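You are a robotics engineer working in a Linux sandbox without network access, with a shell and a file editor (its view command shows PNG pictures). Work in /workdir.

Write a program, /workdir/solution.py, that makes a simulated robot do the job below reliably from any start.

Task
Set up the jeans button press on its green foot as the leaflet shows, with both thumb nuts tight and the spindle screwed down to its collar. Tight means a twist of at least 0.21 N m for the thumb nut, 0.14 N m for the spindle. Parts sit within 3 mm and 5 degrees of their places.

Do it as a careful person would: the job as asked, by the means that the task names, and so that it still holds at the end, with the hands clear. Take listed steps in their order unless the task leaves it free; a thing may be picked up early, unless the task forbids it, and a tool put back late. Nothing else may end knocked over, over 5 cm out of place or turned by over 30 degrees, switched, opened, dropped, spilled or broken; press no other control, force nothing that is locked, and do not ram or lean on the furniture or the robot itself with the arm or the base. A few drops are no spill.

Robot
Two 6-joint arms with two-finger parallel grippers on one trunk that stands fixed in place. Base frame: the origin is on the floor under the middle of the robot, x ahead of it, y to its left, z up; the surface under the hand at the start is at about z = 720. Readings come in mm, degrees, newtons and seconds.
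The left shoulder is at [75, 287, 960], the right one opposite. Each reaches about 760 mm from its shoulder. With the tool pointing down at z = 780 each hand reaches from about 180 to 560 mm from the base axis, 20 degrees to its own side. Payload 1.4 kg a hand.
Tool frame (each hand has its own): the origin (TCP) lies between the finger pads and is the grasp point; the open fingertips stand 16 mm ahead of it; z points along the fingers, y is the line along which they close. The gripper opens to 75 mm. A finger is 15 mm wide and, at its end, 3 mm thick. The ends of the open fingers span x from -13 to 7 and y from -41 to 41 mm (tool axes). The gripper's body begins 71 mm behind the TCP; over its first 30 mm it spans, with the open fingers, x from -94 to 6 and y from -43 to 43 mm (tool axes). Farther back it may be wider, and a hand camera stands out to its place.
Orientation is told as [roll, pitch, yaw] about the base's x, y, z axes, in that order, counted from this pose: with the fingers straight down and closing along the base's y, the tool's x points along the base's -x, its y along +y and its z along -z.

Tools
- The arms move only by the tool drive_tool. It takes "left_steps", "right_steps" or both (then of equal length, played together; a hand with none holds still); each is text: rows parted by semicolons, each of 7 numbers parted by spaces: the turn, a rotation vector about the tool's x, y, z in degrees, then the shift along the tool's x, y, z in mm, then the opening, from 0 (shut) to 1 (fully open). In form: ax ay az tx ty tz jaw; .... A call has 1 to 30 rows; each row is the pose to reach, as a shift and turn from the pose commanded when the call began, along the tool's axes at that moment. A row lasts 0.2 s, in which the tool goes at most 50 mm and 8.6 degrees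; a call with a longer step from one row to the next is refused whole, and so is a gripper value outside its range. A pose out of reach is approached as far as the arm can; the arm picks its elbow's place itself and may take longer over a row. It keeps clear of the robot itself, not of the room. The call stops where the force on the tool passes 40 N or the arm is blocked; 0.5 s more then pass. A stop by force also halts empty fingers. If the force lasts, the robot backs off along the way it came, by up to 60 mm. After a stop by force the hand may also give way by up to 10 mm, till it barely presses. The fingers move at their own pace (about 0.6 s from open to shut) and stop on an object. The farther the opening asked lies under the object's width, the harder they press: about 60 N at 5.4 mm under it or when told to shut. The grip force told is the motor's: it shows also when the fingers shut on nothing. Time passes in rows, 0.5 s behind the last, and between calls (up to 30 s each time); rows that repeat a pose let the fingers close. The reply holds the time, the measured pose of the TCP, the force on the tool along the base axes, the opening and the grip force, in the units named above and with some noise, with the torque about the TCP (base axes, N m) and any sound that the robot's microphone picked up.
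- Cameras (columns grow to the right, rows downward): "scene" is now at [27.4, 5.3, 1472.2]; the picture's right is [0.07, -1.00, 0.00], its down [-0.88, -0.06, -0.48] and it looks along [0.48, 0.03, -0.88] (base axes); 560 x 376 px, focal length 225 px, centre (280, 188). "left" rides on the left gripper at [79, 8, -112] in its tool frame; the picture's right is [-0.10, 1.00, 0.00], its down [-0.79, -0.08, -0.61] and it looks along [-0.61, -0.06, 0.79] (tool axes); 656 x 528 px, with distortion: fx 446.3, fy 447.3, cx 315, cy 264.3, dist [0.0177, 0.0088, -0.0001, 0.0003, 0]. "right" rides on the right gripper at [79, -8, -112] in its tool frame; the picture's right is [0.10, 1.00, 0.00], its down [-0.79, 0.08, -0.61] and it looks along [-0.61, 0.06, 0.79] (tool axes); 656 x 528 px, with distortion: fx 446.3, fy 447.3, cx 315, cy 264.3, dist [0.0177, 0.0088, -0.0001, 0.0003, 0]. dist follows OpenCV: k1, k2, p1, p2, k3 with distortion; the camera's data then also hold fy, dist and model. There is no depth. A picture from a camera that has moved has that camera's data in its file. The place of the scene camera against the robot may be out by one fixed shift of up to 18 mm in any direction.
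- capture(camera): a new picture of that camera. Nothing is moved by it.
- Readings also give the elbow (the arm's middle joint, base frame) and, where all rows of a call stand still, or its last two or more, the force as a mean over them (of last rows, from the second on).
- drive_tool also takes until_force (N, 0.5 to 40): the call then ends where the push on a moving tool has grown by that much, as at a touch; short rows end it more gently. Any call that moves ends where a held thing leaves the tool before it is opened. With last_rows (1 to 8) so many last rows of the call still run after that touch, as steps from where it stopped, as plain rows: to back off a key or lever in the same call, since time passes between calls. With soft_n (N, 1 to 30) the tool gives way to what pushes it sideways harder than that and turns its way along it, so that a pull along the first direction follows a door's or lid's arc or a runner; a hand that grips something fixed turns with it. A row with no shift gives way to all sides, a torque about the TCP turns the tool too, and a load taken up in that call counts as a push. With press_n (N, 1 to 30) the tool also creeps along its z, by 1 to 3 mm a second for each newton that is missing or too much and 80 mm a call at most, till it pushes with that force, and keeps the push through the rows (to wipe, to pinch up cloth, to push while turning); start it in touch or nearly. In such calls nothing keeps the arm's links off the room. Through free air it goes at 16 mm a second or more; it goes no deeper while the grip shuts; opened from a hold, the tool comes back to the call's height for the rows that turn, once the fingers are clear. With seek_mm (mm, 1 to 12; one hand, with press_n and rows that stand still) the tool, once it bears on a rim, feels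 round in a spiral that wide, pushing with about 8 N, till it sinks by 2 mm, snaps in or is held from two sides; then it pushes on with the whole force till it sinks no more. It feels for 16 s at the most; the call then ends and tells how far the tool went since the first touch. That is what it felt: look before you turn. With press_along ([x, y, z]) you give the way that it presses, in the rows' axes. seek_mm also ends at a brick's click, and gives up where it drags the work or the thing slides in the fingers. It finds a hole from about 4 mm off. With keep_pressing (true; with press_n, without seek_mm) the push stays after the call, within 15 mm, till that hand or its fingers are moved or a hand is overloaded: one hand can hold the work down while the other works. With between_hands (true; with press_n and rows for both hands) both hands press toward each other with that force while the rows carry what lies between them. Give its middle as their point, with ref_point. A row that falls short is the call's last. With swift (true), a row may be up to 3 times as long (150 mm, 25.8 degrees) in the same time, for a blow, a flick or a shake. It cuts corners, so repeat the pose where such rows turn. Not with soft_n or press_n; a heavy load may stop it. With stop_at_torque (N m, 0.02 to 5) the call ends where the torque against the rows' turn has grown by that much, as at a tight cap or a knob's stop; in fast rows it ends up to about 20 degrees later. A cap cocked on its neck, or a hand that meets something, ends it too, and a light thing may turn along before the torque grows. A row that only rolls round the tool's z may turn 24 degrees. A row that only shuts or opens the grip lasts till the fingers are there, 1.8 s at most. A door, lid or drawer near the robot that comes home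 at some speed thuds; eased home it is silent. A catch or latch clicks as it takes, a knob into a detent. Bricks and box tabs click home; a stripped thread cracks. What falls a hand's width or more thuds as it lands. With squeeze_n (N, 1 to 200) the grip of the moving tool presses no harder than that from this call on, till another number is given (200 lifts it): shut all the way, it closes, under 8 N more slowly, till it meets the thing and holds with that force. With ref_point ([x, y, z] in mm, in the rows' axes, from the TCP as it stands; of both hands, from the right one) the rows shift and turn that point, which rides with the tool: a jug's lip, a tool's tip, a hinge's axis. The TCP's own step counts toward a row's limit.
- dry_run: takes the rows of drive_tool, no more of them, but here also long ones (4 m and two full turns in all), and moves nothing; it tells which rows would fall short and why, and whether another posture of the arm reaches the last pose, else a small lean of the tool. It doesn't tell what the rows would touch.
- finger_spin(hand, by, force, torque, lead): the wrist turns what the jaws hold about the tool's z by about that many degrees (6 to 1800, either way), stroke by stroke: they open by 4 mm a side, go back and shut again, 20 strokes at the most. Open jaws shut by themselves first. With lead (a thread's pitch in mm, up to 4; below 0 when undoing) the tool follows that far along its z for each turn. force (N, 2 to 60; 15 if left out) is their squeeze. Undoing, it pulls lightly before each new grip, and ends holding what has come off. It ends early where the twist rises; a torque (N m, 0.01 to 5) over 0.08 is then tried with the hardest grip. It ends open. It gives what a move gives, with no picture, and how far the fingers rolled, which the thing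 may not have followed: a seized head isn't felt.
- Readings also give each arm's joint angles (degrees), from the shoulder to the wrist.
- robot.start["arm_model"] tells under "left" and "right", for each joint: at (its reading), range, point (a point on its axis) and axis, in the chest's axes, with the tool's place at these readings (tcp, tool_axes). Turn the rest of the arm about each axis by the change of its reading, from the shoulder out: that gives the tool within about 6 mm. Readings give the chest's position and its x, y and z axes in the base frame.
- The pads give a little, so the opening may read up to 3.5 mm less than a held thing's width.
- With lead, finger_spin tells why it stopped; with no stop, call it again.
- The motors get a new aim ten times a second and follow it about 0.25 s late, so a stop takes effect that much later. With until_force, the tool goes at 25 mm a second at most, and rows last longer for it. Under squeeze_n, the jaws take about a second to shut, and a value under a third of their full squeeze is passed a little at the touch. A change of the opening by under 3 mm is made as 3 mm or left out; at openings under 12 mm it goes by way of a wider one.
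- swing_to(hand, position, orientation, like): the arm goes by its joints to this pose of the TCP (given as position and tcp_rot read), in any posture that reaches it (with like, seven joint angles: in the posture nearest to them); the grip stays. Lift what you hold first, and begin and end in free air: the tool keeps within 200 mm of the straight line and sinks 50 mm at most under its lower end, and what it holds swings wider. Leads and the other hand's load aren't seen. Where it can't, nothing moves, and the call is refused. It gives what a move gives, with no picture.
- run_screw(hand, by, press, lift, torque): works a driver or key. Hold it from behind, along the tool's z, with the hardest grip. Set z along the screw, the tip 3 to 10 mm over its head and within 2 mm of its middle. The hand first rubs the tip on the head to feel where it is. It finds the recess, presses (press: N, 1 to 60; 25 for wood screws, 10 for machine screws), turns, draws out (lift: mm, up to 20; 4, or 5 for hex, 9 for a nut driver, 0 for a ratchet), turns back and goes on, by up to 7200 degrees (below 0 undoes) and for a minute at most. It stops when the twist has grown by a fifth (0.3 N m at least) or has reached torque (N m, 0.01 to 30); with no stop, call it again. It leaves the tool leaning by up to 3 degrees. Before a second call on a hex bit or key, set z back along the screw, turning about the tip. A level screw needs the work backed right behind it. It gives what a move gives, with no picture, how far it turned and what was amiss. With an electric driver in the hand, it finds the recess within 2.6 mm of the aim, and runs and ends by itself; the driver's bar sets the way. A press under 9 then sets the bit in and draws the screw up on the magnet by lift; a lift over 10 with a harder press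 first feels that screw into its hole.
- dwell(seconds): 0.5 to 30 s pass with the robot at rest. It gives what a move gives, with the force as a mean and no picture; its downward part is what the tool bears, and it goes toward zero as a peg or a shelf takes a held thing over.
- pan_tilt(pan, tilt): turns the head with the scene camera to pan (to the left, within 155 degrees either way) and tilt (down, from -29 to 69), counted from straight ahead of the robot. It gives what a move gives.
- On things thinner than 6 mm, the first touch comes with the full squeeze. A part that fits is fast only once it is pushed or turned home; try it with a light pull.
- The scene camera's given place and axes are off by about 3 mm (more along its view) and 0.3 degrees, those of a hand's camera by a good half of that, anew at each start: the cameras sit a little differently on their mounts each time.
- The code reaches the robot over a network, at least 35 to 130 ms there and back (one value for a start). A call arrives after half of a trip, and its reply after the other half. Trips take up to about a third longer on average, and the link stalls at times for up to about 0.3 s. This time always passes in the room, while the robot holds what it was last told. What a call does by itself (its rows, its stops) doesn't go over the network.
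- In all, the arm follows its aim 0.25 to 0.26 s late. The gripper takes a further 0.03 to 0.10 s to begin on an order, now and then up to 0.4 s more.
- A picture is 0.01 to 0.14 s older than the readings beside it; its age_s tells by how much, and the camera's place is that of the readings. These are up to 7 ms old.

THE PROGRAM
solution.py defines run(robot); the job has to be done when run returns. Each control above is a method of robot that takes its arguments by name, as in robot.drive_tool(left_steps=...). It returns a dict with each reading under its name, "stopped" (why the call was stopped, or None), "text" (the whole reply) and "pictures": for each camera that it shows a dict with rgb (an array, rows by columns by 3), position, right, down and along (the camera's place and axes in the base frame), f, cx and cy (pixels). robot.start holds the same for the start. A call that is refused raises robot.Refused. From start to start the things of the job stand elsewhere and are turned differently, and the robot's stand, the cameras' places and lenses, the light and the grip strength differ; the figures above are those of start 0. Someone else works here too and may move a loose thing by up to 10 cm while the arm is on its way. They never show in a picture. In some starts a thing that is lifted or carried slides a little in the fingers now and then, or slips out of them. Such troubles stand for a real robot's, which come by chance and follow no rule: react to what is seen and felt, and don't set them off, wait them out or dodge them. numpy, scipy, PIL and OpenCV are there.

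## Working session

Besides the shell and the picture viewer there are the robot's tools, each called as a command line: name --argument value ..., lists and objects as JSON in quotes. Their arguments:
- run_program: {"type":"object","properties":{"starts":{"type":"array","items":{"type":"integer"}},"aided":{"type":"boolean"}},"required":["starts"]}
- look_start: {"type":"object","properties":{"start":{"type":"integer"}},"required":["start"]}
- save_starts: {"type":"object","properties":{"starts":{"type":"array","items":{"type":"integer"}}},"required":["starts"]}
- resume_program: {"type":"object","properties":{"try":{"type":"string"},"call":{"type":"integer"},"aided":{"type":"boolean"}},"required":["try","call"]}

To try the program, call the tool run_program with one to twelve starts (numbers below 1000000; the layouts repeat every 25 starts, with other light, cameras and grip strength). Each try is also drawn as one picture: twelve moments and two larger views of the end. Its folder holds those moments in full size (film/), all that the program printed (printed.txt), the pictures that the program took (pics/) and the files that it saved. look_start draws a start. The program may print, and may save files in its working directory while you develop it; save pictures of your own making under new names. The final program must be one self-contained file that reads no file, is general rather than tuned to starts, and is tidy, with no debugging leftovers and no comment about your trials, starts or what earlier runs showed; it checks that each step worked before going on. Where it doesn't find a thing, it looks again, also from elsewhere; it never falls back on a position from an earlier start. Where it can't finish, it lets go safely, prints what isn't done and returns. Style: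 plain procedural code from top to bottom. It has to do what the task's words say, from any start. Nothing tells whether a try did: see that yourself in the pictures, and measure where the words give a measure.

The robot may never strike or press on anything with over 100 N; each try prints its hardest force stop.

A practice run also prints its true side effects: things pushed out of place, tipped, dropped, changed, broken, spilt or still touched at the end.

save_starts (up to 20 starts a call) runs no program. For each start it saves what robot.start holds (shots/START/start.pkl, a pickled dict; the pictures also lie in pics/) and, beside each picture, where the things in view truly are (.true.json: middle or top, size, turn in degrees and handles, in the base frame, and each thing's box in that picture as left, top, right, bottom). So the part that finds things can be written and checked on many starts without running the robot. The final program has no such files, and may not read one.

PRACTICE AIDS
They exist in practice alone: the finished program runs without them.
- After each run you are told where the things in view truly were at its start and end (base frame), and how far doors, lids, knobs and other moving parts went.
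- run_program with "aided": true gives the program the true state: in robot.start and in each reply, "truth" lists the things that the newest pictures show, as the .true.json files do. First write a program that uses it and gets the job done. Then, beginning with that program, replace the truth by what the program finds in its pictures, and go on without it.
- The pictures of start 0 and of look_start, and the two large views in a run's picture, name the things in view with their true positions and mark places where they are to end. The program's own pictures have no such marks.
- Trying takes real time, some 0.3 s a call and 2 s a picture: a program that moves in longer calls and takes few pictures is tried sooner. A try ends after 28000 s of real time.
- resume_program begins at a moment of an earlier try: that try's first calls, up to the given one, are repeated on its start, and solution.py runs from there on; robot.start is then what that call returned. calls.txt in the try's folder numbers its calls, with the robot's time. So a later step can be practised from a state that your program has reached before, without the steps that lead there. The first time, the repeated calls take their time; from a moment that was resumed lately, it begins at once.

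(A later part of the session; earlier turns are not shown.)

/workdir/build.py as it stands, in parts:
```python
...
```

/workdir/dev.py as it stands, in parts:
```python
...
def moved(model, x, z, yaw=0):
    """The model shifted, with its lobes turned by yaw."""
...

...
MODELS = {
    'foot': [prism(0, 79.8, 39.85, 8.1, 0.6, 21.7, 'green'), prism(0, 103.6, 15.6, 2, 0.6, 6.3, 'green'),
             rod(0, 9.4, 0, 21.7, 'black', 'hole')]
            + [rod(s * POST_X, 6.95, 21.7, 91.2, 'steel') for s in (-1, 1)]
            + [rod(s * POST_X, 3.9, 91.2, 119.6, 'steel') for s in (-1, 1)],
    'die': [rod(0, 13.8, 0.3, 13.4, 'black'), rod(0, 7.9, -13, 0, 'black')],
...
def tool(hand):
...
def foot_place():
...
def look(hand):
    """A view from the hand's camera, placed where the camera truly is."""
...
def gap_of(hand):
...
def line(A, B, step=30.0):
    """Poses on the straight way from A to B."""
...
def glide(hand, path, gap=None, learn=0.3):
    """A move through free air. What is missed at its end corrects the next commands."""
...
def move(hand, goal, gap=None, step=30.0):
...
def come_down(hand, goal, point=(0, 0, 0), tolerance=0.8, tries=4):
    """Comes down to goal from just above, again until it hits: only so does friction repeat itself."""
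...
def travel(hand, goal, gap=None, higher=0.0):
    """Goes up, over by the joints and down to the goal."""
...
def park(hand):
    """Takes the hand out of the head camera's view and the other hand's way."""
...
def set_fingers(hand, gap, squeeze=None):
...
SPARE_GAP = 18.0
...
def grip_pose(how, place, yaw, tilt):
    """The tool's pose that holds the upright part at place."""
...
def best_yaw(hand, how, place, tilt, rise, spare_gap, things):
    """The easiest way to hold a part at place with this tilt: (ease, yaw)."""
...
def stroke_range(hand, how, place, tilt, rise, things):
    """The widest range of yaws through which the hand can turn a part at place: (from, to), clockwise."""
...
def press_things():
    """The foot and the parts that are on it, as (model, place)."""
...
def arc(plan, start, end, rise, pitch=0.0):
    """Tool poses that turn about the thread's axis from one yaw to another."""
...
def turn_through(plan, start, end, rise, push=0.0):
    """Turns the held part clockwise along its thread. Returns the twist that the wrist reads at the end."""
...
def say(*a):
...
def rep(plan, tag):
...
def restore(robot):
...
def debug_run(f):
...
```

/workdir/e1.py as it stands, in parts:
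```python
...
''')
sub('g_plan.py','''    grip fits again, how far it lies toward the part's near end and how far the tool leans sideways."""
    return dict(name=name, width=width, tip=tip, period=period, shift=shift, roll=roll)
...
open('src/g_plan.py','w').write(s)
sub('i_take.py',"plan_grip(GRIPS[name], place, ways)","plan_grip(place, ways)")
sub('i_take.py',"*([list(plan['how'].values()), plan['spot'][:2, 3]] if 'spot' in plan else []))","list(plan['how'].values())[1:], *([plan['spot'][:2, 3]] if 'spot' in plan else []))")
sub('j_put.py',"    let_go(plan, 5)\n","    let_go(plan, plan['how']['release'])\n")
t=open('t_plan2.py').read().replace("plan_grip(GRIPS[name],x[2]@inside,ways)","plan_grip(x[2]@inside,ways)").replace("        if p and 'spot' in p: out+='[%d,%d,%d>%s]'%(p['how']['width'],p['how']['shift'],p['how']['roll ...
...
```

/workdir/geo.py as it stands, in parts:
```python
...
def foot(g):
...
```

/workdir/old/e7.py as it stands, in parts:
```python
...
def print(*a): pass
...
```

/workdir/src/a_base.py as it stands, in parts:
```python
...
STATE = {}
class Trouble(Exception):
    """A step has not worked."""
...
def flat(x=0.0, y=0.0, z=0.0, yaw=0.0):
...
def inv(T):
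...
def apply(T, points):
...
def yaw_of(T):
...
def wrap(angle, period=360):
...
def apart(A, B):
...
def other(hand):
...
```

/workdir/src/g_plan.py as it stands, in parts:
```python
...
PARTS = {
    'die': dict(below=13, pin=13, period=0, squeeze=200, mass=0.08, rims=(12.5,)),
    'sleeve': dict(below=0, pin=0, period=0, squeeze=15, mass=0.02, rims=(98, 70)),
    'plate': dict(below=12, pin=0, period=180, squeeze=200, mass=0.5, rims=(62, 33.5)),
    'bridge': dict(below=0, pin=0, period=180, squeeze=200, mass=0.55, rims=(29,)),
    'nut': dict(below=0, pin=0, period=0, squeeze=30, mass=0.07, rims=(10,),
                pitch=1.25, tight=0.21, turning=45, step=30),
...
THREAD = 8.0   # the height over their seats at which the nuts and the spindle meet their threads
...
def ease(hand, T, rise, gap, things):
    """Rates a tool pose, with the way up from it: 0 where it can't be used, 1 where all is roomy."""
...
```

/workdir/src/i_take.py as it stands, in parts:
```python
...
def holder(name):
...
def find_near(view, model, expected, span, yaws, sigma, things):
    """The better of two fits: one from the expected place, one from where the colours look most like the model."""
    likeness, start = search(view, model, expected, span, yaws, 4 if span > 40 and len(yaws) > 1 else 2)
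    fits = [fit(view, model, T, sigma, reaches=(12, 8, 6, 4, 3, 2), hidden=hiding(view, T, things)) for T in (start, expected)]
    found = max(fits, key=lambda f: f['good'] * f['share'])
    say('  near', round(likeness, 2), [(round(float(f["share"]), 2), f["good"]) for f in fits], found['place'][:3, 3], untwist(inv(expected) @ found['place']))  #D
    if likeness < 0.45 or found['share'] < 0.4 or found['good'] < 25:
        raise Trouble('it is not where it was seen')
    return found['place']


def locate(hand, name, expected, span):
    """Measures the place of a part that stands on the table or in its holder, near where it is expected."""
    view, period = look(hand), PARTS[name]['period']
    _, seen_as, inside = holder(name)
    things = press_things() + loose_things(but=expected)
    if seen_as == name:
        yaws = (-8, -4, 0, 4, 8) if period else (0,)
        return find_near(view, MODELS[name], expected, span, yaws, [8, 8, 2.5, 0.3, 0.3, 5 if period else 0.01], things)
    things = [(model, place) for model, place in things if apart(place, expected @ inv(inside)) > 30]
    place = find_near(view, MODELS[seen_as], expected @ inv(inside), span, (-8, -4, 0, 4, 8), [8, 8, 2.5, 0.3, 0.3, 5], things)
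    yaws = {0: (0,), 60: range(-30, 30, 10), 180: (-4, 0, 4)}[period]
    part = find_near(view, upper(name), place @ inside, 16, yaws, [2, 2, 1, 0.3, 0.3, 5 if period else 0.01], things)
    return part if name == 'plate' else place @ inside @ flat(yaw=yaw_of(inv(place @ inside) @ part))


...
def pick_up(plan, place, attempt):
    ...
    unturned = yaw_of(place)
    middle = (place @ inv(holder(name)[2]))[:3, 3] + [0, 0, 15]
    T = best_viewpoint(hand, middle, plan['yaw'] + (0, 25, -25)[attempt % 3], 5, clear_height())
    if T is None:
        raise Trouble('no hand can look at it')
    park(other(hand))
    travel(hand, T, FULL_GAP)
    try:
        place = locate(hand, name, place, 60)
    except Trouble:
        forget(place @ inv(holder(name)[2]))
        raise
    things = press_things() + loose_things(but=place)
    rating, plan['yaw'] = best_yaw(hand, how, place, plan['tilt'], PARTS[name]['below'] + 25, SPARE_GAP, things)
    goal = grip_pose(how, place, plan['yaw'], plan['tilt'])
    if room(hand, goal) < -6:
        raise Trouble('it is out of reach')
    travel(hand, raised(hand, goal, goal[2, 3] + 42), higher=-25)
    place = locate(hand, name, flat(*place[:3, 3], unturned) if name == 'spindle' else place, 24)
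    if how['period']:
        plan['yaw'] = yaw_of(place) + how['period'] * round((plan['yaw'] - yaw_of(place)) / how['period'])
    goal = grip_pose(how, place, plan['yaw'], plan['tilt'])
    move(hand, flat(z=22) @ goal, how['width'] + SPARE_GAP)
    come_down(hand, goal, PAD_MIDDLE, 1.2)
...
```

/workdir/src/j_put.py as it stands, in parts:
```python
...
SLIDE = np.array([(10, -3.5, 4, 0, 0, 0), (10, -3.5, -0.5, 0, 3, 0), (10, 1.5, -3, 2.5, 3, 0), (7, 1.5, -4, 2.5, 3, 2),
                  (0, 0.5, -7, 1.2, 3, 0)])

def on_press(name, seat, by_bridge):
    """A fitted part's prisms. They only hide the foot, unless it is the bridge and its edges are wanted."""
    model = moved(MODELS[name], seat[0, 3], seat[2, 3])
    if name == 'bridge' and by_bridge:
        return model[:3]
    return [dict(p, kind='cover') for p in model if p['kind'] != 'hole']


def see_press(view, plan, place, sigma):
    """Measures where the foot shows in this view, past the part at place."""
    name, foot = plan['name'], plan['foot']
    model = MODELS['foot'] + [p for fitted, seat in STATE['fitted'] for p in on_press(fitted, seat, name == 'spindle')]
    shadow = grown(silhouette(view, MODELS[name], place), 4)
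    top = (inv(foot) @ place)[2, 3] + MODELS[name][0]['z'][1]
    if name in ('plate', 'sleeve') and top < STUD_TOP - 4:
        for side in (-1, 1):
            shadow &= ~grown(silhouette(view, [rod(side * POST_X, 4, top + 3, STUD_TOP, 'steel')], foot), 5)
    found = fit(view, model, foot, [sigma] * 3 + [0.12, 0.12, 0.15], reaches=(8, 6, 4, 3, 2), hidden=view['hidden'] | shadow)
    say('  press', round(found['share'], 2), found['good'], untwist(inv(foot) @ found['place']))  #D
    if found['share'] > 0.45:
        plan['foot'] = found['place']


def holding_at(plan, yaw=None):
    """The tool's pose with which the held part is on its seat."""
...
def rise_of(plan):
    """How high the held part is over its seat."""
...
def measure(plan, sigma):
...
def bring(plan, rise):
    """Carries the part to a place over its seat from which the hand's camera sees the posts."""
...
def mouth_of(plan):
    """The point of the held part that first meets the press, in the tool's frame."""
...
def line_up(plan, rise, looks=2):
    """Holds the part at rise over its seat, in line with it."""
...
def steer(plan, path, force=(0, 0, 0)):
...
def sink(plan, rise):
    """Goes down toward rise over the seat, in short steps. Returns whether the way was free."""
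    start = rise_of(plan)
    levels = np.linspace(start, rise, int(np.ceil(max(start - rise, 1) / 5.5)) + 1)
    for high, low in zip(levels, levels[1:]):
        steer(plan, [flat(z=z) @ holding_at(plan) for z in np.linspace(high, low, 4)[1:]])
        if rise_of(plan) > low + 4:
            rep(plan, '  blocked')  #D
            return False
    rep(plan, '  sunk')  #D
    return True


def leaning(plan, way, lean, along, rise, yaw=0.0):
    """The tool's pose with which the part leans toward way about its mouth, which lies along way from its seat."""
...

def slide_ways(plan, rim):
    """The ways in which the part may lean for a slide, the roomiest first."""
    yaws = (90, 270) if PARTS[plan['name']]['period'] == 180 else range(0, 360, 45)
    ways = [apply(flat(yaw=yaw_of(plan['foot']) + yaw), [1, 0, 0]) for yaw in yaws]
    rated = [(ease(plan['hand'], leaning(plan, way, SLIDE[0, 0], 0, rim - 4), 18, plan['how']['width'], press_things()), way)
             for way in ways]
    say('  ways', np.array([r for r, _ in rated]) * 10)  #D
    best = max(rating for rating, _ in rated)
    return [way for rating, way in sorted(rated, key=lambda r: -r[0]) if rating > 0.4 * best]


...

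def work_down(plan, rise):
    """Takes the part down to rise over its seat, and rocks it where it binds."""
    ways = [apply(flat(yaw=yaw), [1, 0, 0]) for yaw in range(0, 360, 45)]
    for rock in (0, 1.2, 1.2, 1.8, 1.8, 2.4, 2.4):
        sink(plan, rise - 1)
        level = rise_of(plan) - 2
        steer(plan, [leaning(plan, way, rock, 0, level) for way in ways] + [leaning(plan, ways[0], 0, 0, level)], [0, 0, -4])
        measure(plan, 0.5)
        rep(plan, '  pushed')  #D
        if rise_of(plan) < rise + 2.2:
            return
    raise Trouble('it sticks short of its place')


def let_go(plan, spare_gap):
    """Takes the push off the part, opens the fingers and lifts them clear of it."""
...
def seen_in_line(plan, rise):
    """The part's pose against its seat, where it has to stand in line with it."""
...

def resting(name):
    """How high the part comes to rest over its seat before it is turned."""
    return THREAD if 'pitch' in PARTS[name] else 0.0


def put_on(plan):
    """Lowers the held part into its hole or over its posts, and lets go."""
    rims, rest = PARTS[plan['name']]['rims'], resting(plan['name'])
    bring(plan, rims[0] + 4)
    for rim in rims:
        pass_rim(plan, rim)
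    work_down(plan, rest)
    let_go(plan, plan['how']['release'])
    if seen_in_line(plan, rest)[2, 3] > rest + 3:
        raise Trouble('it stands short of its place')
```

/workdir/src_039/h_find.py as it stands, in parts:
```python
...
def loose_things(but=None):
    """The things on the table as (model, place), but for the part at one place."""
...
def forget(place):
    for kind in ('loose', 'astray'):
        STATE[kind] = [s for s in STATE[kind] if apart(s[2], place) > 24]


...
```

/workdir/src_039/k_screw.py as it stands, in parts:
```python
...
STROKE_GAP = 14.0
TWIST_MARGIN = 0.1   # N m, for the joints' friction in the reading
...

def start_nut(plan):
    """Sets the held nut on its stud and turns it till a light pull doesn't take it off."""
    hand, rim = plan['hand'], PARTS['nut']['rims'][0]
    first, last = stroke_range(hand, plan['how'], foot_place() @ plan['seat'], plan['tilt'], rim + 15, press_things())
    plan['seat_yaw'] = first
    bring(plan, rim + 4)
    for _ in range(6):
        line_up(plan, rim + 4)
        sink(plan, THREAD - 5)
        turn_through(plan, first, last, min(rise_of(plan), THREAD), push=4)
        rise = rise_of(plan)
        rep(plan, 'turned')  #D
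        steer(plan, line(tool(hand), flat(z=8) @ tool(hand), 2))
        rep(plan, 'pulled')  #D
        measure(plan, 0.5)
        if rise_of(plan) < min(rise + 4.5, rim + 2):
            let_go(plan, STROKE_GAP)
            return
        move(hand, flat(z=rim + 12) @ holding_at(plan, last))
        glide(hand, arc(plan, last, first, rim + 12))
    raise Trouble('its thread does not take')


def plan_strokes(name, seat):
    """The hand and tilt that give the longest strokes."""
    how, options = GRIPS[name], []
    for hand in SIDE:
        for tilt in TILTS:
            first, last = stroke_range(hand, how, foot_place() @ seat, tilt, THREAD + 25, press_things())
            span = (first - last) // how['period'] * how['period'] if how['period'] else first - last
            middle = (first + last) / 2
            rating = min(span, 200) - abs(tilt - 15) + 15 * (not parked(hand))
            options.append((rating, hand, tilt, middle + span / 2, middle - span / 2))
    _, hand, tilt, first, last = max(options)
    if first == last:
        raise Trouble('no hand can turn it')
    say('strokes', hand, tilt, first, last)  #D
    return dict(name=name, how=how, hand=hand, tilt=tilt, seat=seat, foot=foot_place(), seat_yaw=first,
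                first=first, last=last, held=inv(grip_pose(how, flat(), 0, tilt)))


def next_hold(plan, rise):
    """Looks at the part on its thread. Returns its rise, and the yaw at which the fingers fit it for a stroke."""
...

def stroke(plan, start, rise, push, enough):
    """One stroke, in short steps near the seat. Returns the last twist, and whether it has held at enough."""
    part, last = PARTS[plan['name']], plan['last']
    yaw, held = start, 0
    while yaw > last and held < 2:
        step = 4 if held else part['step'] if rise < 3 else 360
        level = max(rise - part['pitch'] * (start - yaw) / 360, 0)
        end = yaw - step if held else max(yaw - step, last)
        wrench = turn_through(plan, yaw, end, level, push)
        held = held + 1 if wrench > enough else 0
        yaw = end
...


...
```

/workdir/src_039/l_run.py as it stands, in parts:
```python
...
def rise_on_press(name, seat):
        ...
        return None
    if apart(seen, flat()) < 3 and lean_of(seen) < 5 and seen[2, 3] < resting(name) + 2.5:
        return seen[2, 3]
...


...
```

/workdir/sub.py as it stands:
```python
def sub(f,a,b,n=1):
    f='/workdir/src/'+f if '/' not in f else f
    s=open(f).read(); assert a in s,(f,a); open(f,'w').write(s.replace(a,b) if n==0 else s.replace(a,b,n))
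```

```bash
cd /workdir && cat > e2.py <<'EOF'
from sub import sub
sub('g_plan.py',"mass=0.07, rims=(10,),","mass=0.07, rims=(11,),")
# the bridge's edges count for whatever comes after it
sub('j_put.py','''def on_press(name, seat, by_bridge):
    """A fitted part's prisms. They only hide the foot, unless it is the bridge and its edges are wanted."""
    model = moved(MODELS[name], seat[0, 3], seat[2, 3])
    if name == 'bridge' and by_bridge:
''','''def on_press(name, seat):
    """A fitted part's prisms. But for the bridge, the parts sit loosely, so they only hide the foot."""
    model = moved(MODELS[name], seat[0, 3], seat[2, 3])
    if name == 'bridge':
''')
sub('j_put.py',"on_press(fitted, seat, name == 'spindle')]","on_press(fitted, seat)]")
sub('j_put.py',"    if found['share'] > 0.45:\n        plan['foot']","    if found['share'] > 0.55:\n        plan['foot']")
EOF
python3 e2.py && cat > x15.py <<'EOF'

def trials(plan):
    hand, rim = plan['hand'], PARTS['nut']['rims'][0]
    first = plan['seat_yaw']
    ahead = yaw_of(holding_at(plan))
    print(hand, plan['tilt'], round(ahead))
    for k in range(10):
        off = (None, 0, 180, 90, 270)[k % 5]
        line_up(plan, rim + 5)
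        if off is None:
            sink(plan, THREAD - 4); ok = None
        else:
            way = apply(flat(yaw=ahead + off), [1, 0, 0])
            if ease(hand, leaning(plan, way, 10, 0, rim - 4), 18, 28, press_things()) < 0.2:
                print(off, 'no room'); continue
            forward = -1
            come_down(hand, leaning(plan, way, SLIDE[0, 0], forward * SLIDE[0, 1], rim + SLIDE[0, 2]), mouth_of(plan), 1.2, 2)
            ok = []
            for stage, (start, end) in enumerate(zip(SLIDE, SLIDE[1:])):
                path, forces = [], []
                for share in np.arange(1, 9) / 8:
                    lean, along, rise, fa, down, wiggle = start + (end - start) * share
                    path.append(leaning(plan, way, lean, forward * along, rim + max(rise, -4), wiggle * np.sin(2 * np.pi * share)))
                    forces.append(forward * fa * way - [0, 0, down])
                steer(plan, path, forces); ok.append(round(rise_of(plan), 1))
        xy = lambda: ((tool(hand) @ plan['held'])[:2, 3] - (plan['foot'] @ plan['seat'])[:2, 3]).round(1)
        a = (round(rise_of(plan), 1), xy())
        if np.hypot(*a[1]) < 7:
            turn_through(plan, first, first - 90, min(rise_of(plan), THREAD), push=4)
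        b = (round(rise_of(plan), 1), xy())
        steer(plan, line(tool(hand), flat(z=8) @ tool(hand), 2), [0, 0, 2])
        c = round(rise_of(plan), 1)
        print(off, ok, *a, 'turn', *b, 'pull', c, 'IN' if c < 12 else 'out')
        if c < 14:
            steer(plan, arc(plan, first - 90, first + 5, 9), [0, 0, 2])
            for _ in range(4):
                steer(plan, line(tool(hand), flat(z=18) @ holding_at(plan), 2), [0, 0, 2])
                if rise_of(plan) > 15: break
                print(' still on'); return
        move(hand, flat(z=rim + 12) @ holding_at(plan))

def run(robot):
    restore(robot)
    trials(STATE['plan'])
run = debug_run(run)
EOF
python3 build.py x15.py at=039_start10:416
```

```text
1859 lines
```

resume_program --try "039_start10" --call 416 --aided true

```text
start 10: the program ran to its end; ended at 770 s after 117 calls; force stops 0; side effects: press nut1 is still touched; picture: runs/040_start10/film.png
truly, at the start (base frame, mm): cup die middle [477.0, -129.0, 756.0], turned -62.0 degrees; punch plate middle [663.0, 233.0, 743.0], turned -73.0 degrees; bridge middle [406.0, 205.0, 733.0], turned 104.0 degrees; spring sleeve middle [440.0, 6.0, 738.0], turned -71.0 degrees; spring sleeve middle [522.0, 267.0, 738.0], turned -87.0 degrees; thumb nut middle [613.0, -82.0, 728.0], turned -149.0 degrees; spindle middle [517.0, -204.0, 765.0], turned -62.0 degrees; die block middle [498.0, -169.0, 738.0], turned -62.0 degrees; plate rest middle [663.0, 233.0, 731.0], turned -73.0 degrees
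truly, at the end (base frame, mm): cup die middle [517.0, 50.0, 742.0], turned -21.0 degrees; punch plate middle [517.0, 50.0, 779.0], turned -90.0 degrees; bridge middle [517.0, 50.0, 825.0], turned 90.0 degrees; spring sleeve middle [517.0, -3.0, 760.0], turned -78.0 degrees; thumb nut middle [518.0, 1.0, 854.0], turned 107.0 degrees; spindle middle [517.0, -205.0, 765.0], turned -62.0 degrees; die block middle [499.0, -169.0, 738.0], turned -62.0 degrees; plate rest middle [663.0, 232.0, 731.0], turned -73.0 degrees; leaflet middle [854.0, -27.0, 853.0], turned -85.0 degrees; scrap tray middle [517.0, -425.0, 737.0], turned -90.0 degrees
right 35 94
None None 8.0 [-0.3 -1.9] turn 7.3 [-4.  -1.1] pull 8.9 IN
0 no room
180 [np.float64(6.7), np.float64(7.4), np.float64(7.6), np.float64(9.0)] 9.0 [-0.  -1.5] turn 8.7 [-3.2 -1. ] pull 11.2 IN
90 [np.float64(9.6), np.float64(9.5), np.float64(8.8), np.float64(7.6)] 7.6 [ 0.2 -3.7] turn 7.3 [-6.4  0.1] pull 9.6 IN
270 no room
None None 13.2 [0.5 1.1] turn 12.1 [5.7 1.8] pull 24.6 out
0 no room
180 [np.float64(7.5), np.float64(7.9), np.float64(8.4), np.float64(8.1)] 8.1 [-1.9 -1.7] turn 8.0 [-6.  -0.6] pull 10.4 IN
90 [np.float64(11.7), np.float64(13.4), np.float64(10.8), np.float64(9.1)] 9.1 [12.5  0.8] turn 9.1 [12.5  0.8] pull 25.7 out
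270 no room
```

```bash
cd /workdir && cat > e3.py <<'EOF'
from sub import sub
s=open('src/j_put.py').read()
a=s.index('def slide_ways'); b=s.index('def work_down')
s=s[:a]+'''def resting(name):
    """How high the part comes to rest over its seat before it is turned."""
    return THREAD if 'pitch' in PARTS[name] else 0.0


def slide_ways(plan, rim):
    """The ways in which the part may lean for a slide. Best are roomy ones along the view, where pictures tell least."""
    rated = []
    for yaw in (0, 180) if PARTS[plan['name']]['period'] == 180 else range(0, 360, 45):
        across = yaw_of(plan['foot']) + 90 if PARTS[plan['name']]['period'] == 180 else yaw_of(holding_at(plan))
        way = apply(flat(yaw=across + yaw), [1, 0, 0])
        rating = ease(plan['hand'], leaning(plan, way, SLIDE[0, 0], 0, rim - 4), 18, plan['how']['width'], press_things())
        rated.append((rating * (0.3 + np.cos(np.radians(yaw)) ** 2), way))
    say('  ways', np.array([r for r, _ in rated]) * 10)  #D
    best = max(rating for rating, _ in rated)
    return [way for rating, way in sorted(rated, key=lambda r: -r[0]) if rating > 0.4 * best]


def slide_in(plan, rim, way):
    """Slides the leaning part over the rim, so that the pin's low edge dips into the hole and is led in."""
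    forward, rest = 1 if PARTS[plan['name']]['pin'] else -1, resting(plan['name'])
    come_down(plan['hand'], leaning(plan, way, SLIDE[0, 0], forward * SLIDE[0, 1], rim + SLIDE[0, 2]), mouth_of(plan), 1.2, 2)
    for stage, (start, end) in enumerate(zip(SLIDE, SLIDE[1:])):
        if stage == 3 and rise_of(plan) > max(rim - 3, rest + 3):
            steer(plan, [leaning(plan, way, start[0], 0, rim + z) for z in (0, 4, 8)])
            return False
        path, forces = [], []
        for share in np.arange(1, 9) / 8:
            lean, along, rise, ahead, down, wiggle = start + (end - start) * share
            path.append(leaning(plan, way, lean, forward * along, max(rim + rise, rest - 1), wiggle * np.sin(2 * np.pi * share)))
            forces.append(forward * ahead * way - [0, 0, down])
        steer(plan, path, forces)
        rep(plan, '   slide')  #D
    return True


def pass_rim(plan, rim):
    """Gets the part's mouth past a rim: straight down if it will go, else by sliding it there."""
    line_up(plan, rim + 4)
    sink(plan, rim - 7)
    if rise_of(plan) < max(rim - 4.5, resting(plan['name']) + 2):
        return
    for way in (slide_ways(plan, rim) * 6)[:6]:
        line_up(plan, rim + 5, 1)
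        if slide_in(plan, rim, way):
            return
    raise Trouble('it does not go into its place')


'''+s[b:]
a=s.rindex('def resting'); b=s.index('def put_on')
s=s[:a]+s[b:]
s=s.replace('''def work_down(plan, rise):
    """Takes the part down to rise over its seat, and rocks it where it binds."""
''','''def work_down(plan):
    """Takes the part down to where it rests, and rocks it where it binds."""
    rise = resting(plan['name'])
''').replace("        if rise_of(plan) < rise + 2.2:\n","        if rise_of(plan) < 1.4 * rise + 2.2:\n")
s=s.replace("    work_down(plan, rest)\n","    work_down(plan)\n").replace("[2, 3] > rest + 3:","[2, 3] > 1.4 * rest + 3.5:")
s=s.replace('''    """Goes down toward rise over the seat, in short steps. Returns whether the way was free."""''','''    """Goes down toward rise over the seat, in short steps, until it is blocked."""''')
s=s.replace('''            rep(plan, '  blocked')  #D
            return False
    rep(plan, '  sunk')  #D
    return True
''','''            break
    rep(plan, '  sunk to %d' % rise)  #D
''')
open('src/j_put.py','w').write(s)
sub('l_run.py',"seen[2, 3] < resting(name) + 2.5:","seen[2, 3] < 1.4 * resting(name) + 2.5:")

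s=open('src/k_screw.py').read()
a=s.index('def start_nut'); b=s.index('def plan_strokes')
s=s[:a]+'''def start_nut(plan):
    """Sets the held nut on its stud and turns it till a light pull doesn't take it off."""
    hand, how, rim = plan['hand'], plan['how'], PARTS['nut']['rims'][0]
    seat, things = foot_place() @ plan['seat'], press_things()
    first, last = stroke_range(hand, how, seat, plan['tilt'], rim + 15, things)
    first = plan['seat_yaw'] = max(np.arange(first, min(last + 75, first - 1), -10), key=lambda yaw: round(
        ease(hand, grip_pose(how, seat, yaw, plan['tilt']), rim + 15, how['width'], things), 1))
    last = max(last, first - 150)
    bring(plan, rim + 4)
    for _ in range(5):
        pass_rim(plan, rim)
        yaw = last if apart(tool(hand) @ plan['held'], plan['foot'] @ plan['seat']) < 7 else first
        turn_through(plan, first, yaw, min(rise_of(plan), THREAD), push=4)
        rep(plan, 'turned')  #D
        steer(plan, line(tool(hand), flat(z=8) @ tool(hand), 2), [0, 0, 2])
        rep(plan, 'pulled')  #D
        measure(plan, 0.5)
        if 3 < rise_of(plan) < rim + 2.5 and apart(tool(hand) @ plan['held'], plan['foot'] @ plan['seat']) < 8.5:
            let_go(plan, STROKE_GAP)
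            return
        move(hand, flat(z=max(rim + 12 - rise_of(plan), 1)) @ tool(hand), step=4)
        glide(hand, arc(plan, yaw, first, rim + 12))
    raise Trouble('its thread does not take')


'''+s[b:]
a=s.index('def stroke(')
s=s[:a]+'''def stroke(plan, start, rise, idle):
    """One stroke, in short steps near the seat and in tiny ones once the part bears on it.

    Returns the twist beyond the idle one that has held over the last two steps, or else the last one up to 'tight'."""
    part, last = PARTS[plan['name']], plan['last']
    yaw, bearing = start, []
    while (yaw > last or bearing) and len(bearing) < 8:
        end = yaw - 3 if bearing else max(yaw - (part['step'] if rise < 3 else 360), last)
        level = max(rise - part['pitch'] * (start - yaw) / 360, 0)
        wrench = turn_through(plan, yaw, end, level, 3 * (rise > THREAD - 1.5)) - idle
        say('  twist', wrench, 'idle', idle, 'grip', STATE['reply'][plan['hand'] + '_gripper_force'], 'gap', gap_of(plan['hand']), 'rise', rise, rise_of(plan)) if wrench > 0.1 or end <= last else 0  #D
        yaw, bearing = end, bearing + [wrench] if wrench > 0.6 * part['tight'] + 0.03 else []
        if len(bearing) > 1 and min(bearing[-2:]) > part['tight'] + TWIST_MARGIN:
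            return wrench, True
    return wrench, False


def screw_down(name, seat, rise):
    """Turns a part that sits on its thread, stroke by stroke, until it is down and tight.

    The fingers' squeeze limits the twist, as they slip. It is raised until the wrist reads enough."""
    plan, part = plan_strokes(name, seat), PARTS[name]
    hand, first, last, gap = plan['hand'], plan['first'], plan['last'], plan['how']['width'] + STROKE_GAP
    park(other(hand))
    travel(hand, flat(z=rise + 25) @ holding_at(plan), gap)
    rise, start = next_hold(plan, rise)
    move(hand, flat(z=rise) @ holding_at(plan, start), step=8)
    advance = part['pitch'] * (first - last) / 360
    squeeze, idle, unseen, spent, due = part['turning'], [0.09], 0, 0.0, rise
    while spent < due + 5 + 6 * advance:
        STATE['plan'] = plan
        set_fingers(hand, 0, squeeze)
        friction = np.clip(np.median(idle), 0.04, 0.2)
        wrench, tight = stroke(plan, start, rise, friction)
        if tight:
            let_go(plan, STROKE_GAP)
            if seen_in_line(plan, 0)[2, 3] > 4:
                raise Trouble('it is tight before it is down')
            return
        bears = wrench > 0.6 * part['tight']
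        if rise > 3:
            idle.append(friction + wrench)
        if bears or spent > due + 2.5:
            squeeze = min(1.3 * squeeze, 2.2 * part['turning'])
        set_fingers(hand, gap)
        STATE['plan'] = None
        rise, spent, unseen, start = max(rise - advance, 0), spent + advance, unseen + 1, first
        glide(hand, arc(plan, first + wrap(yaw_of(tool(hand)) - first + 150) - 150, first, rise))
        if unseen > 2 or bears:
            (rise, start), unseen = next_hold(plan, rise), 0
            if start != first:
                glide(hand, arc(plan, first, start, rise))
    raise Trouble('it turns without getting tight')
'''
s=s.replace('''    Returns the twist beyond the idle one that has held over the last two steps, or else the last one up to 'tight'."""''','''    Returns the last twist beyond the idle one, and whether it has been enough for two steps."""''')
open('src/k_screw.py','w').write(s)

# pick_up: the noted things follow the measured ones
sub('i_take.py','''    try:
        place = locate(hand, name, place, 60)
    except Trouble:
        forget(place @ inv(holder(name)[2]))
        raise
    things = press_things() + loose_things(but=place)
    rating, plan['yaw'] = best_yaw(hand, how, place, plan['tilt'], PARTS[name]['below'] + 25, SPARE_GAP, things)
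    goal''','''    place = locate(hand, name, place, 60)
    things = press_things() + loose_things(but=place)
    rating, yaw = best_yaw(hand, how, place, plan['tilt'], PARTS[name]['below'] + 25, SPARE_GAP, things)
    plan['yaw'] = yaw if rating else plan['yaw']
    goal''')
sub('i_take.py','''def locate(hand, name, expected, span):
    """Measures the place of a part that stands on the table or in its holder, near where it is expected."""
    view, period = look(hand), PARTS[name]['period']
    _, seen_as, inside = holder(name)
    things = press_things() + loose_things(but=expected)
    if seen_as == name:
        yaws = (-8, -4, 0, 4, 8) if period else (0,)
        return find_near(view, MODELS[name], expected, span, yaws, [8, 8, 2.5, 0.3, 0.3, 5 if period else 0.01], things)
    things = [(model, place) for model, place in things if apart(place, expected @ inv(inside)) > 30]
    place = find_near(view, MODELS[seen_as], expected @ inv(inside), span, (-8, -4, 0, 4, 8), [8, 8, 2.5, 0.3, 0.3, 5], things)
    yaws = {0: (0,), 60: range(-30, 30, 10), 180: (-4, 0, 4)}[period]
''','''def locate(hand, name, expected, span):
    """Measures and notes the place of a part that stands on the table or in its holder, near where it is expected."""
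    view, period = look(hand), PARTS[name]['period']
    noted_as, seen_as, inside = holder(name)
    notes, expected = STATE['astray' if STATE['astray'] else 'loose'], expected @ inv(inside)
    forget(expected)
    things, turns = press_things() + loose_things(), period or seen_as != name
    place = find_near(view, MODELS[seen_as], expected, span, (-8, -4, 0, 4, 8) if turns else (0,),
                      [8, 8, 2.5, 0.3, 0.3, 5 if turns else 0.01], things)
    notes.append((1.0, noted_as, place))
    if seen_as == name:
        return place
    yaws = {0: (0,), 60: range(-30, 30, 10), 180: (-4, 0, 4)}[period]
''')
sub('h_find.py',"        STATE[kind] = [s for s in STATE[kind] if apart(s[2], place) > 24]","        STATE[kind][:] = [s for s in STATE[kind] if apart(s[2], place) > 24]")
sub('i_take.py',"    if likeness < 0.45 or found['share'] < 0.4 or found['good'] < 25:","    if likeness + found['share'] < 1 or found['share'] < 0.4 or found['good'] < 25:")
EOF
python3 e3.py && python3 build.py && sed -n 1,22p src/k_screw.py >/dev/null; grep -n "unturned" src/i_take.py
```

```text
1818 lines
94:    unturned = yaw_of(place)
109:    place = locate(hand, name, flat(*place[:3, 3], unturned) if name == 'spindle' else place, 24)
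```

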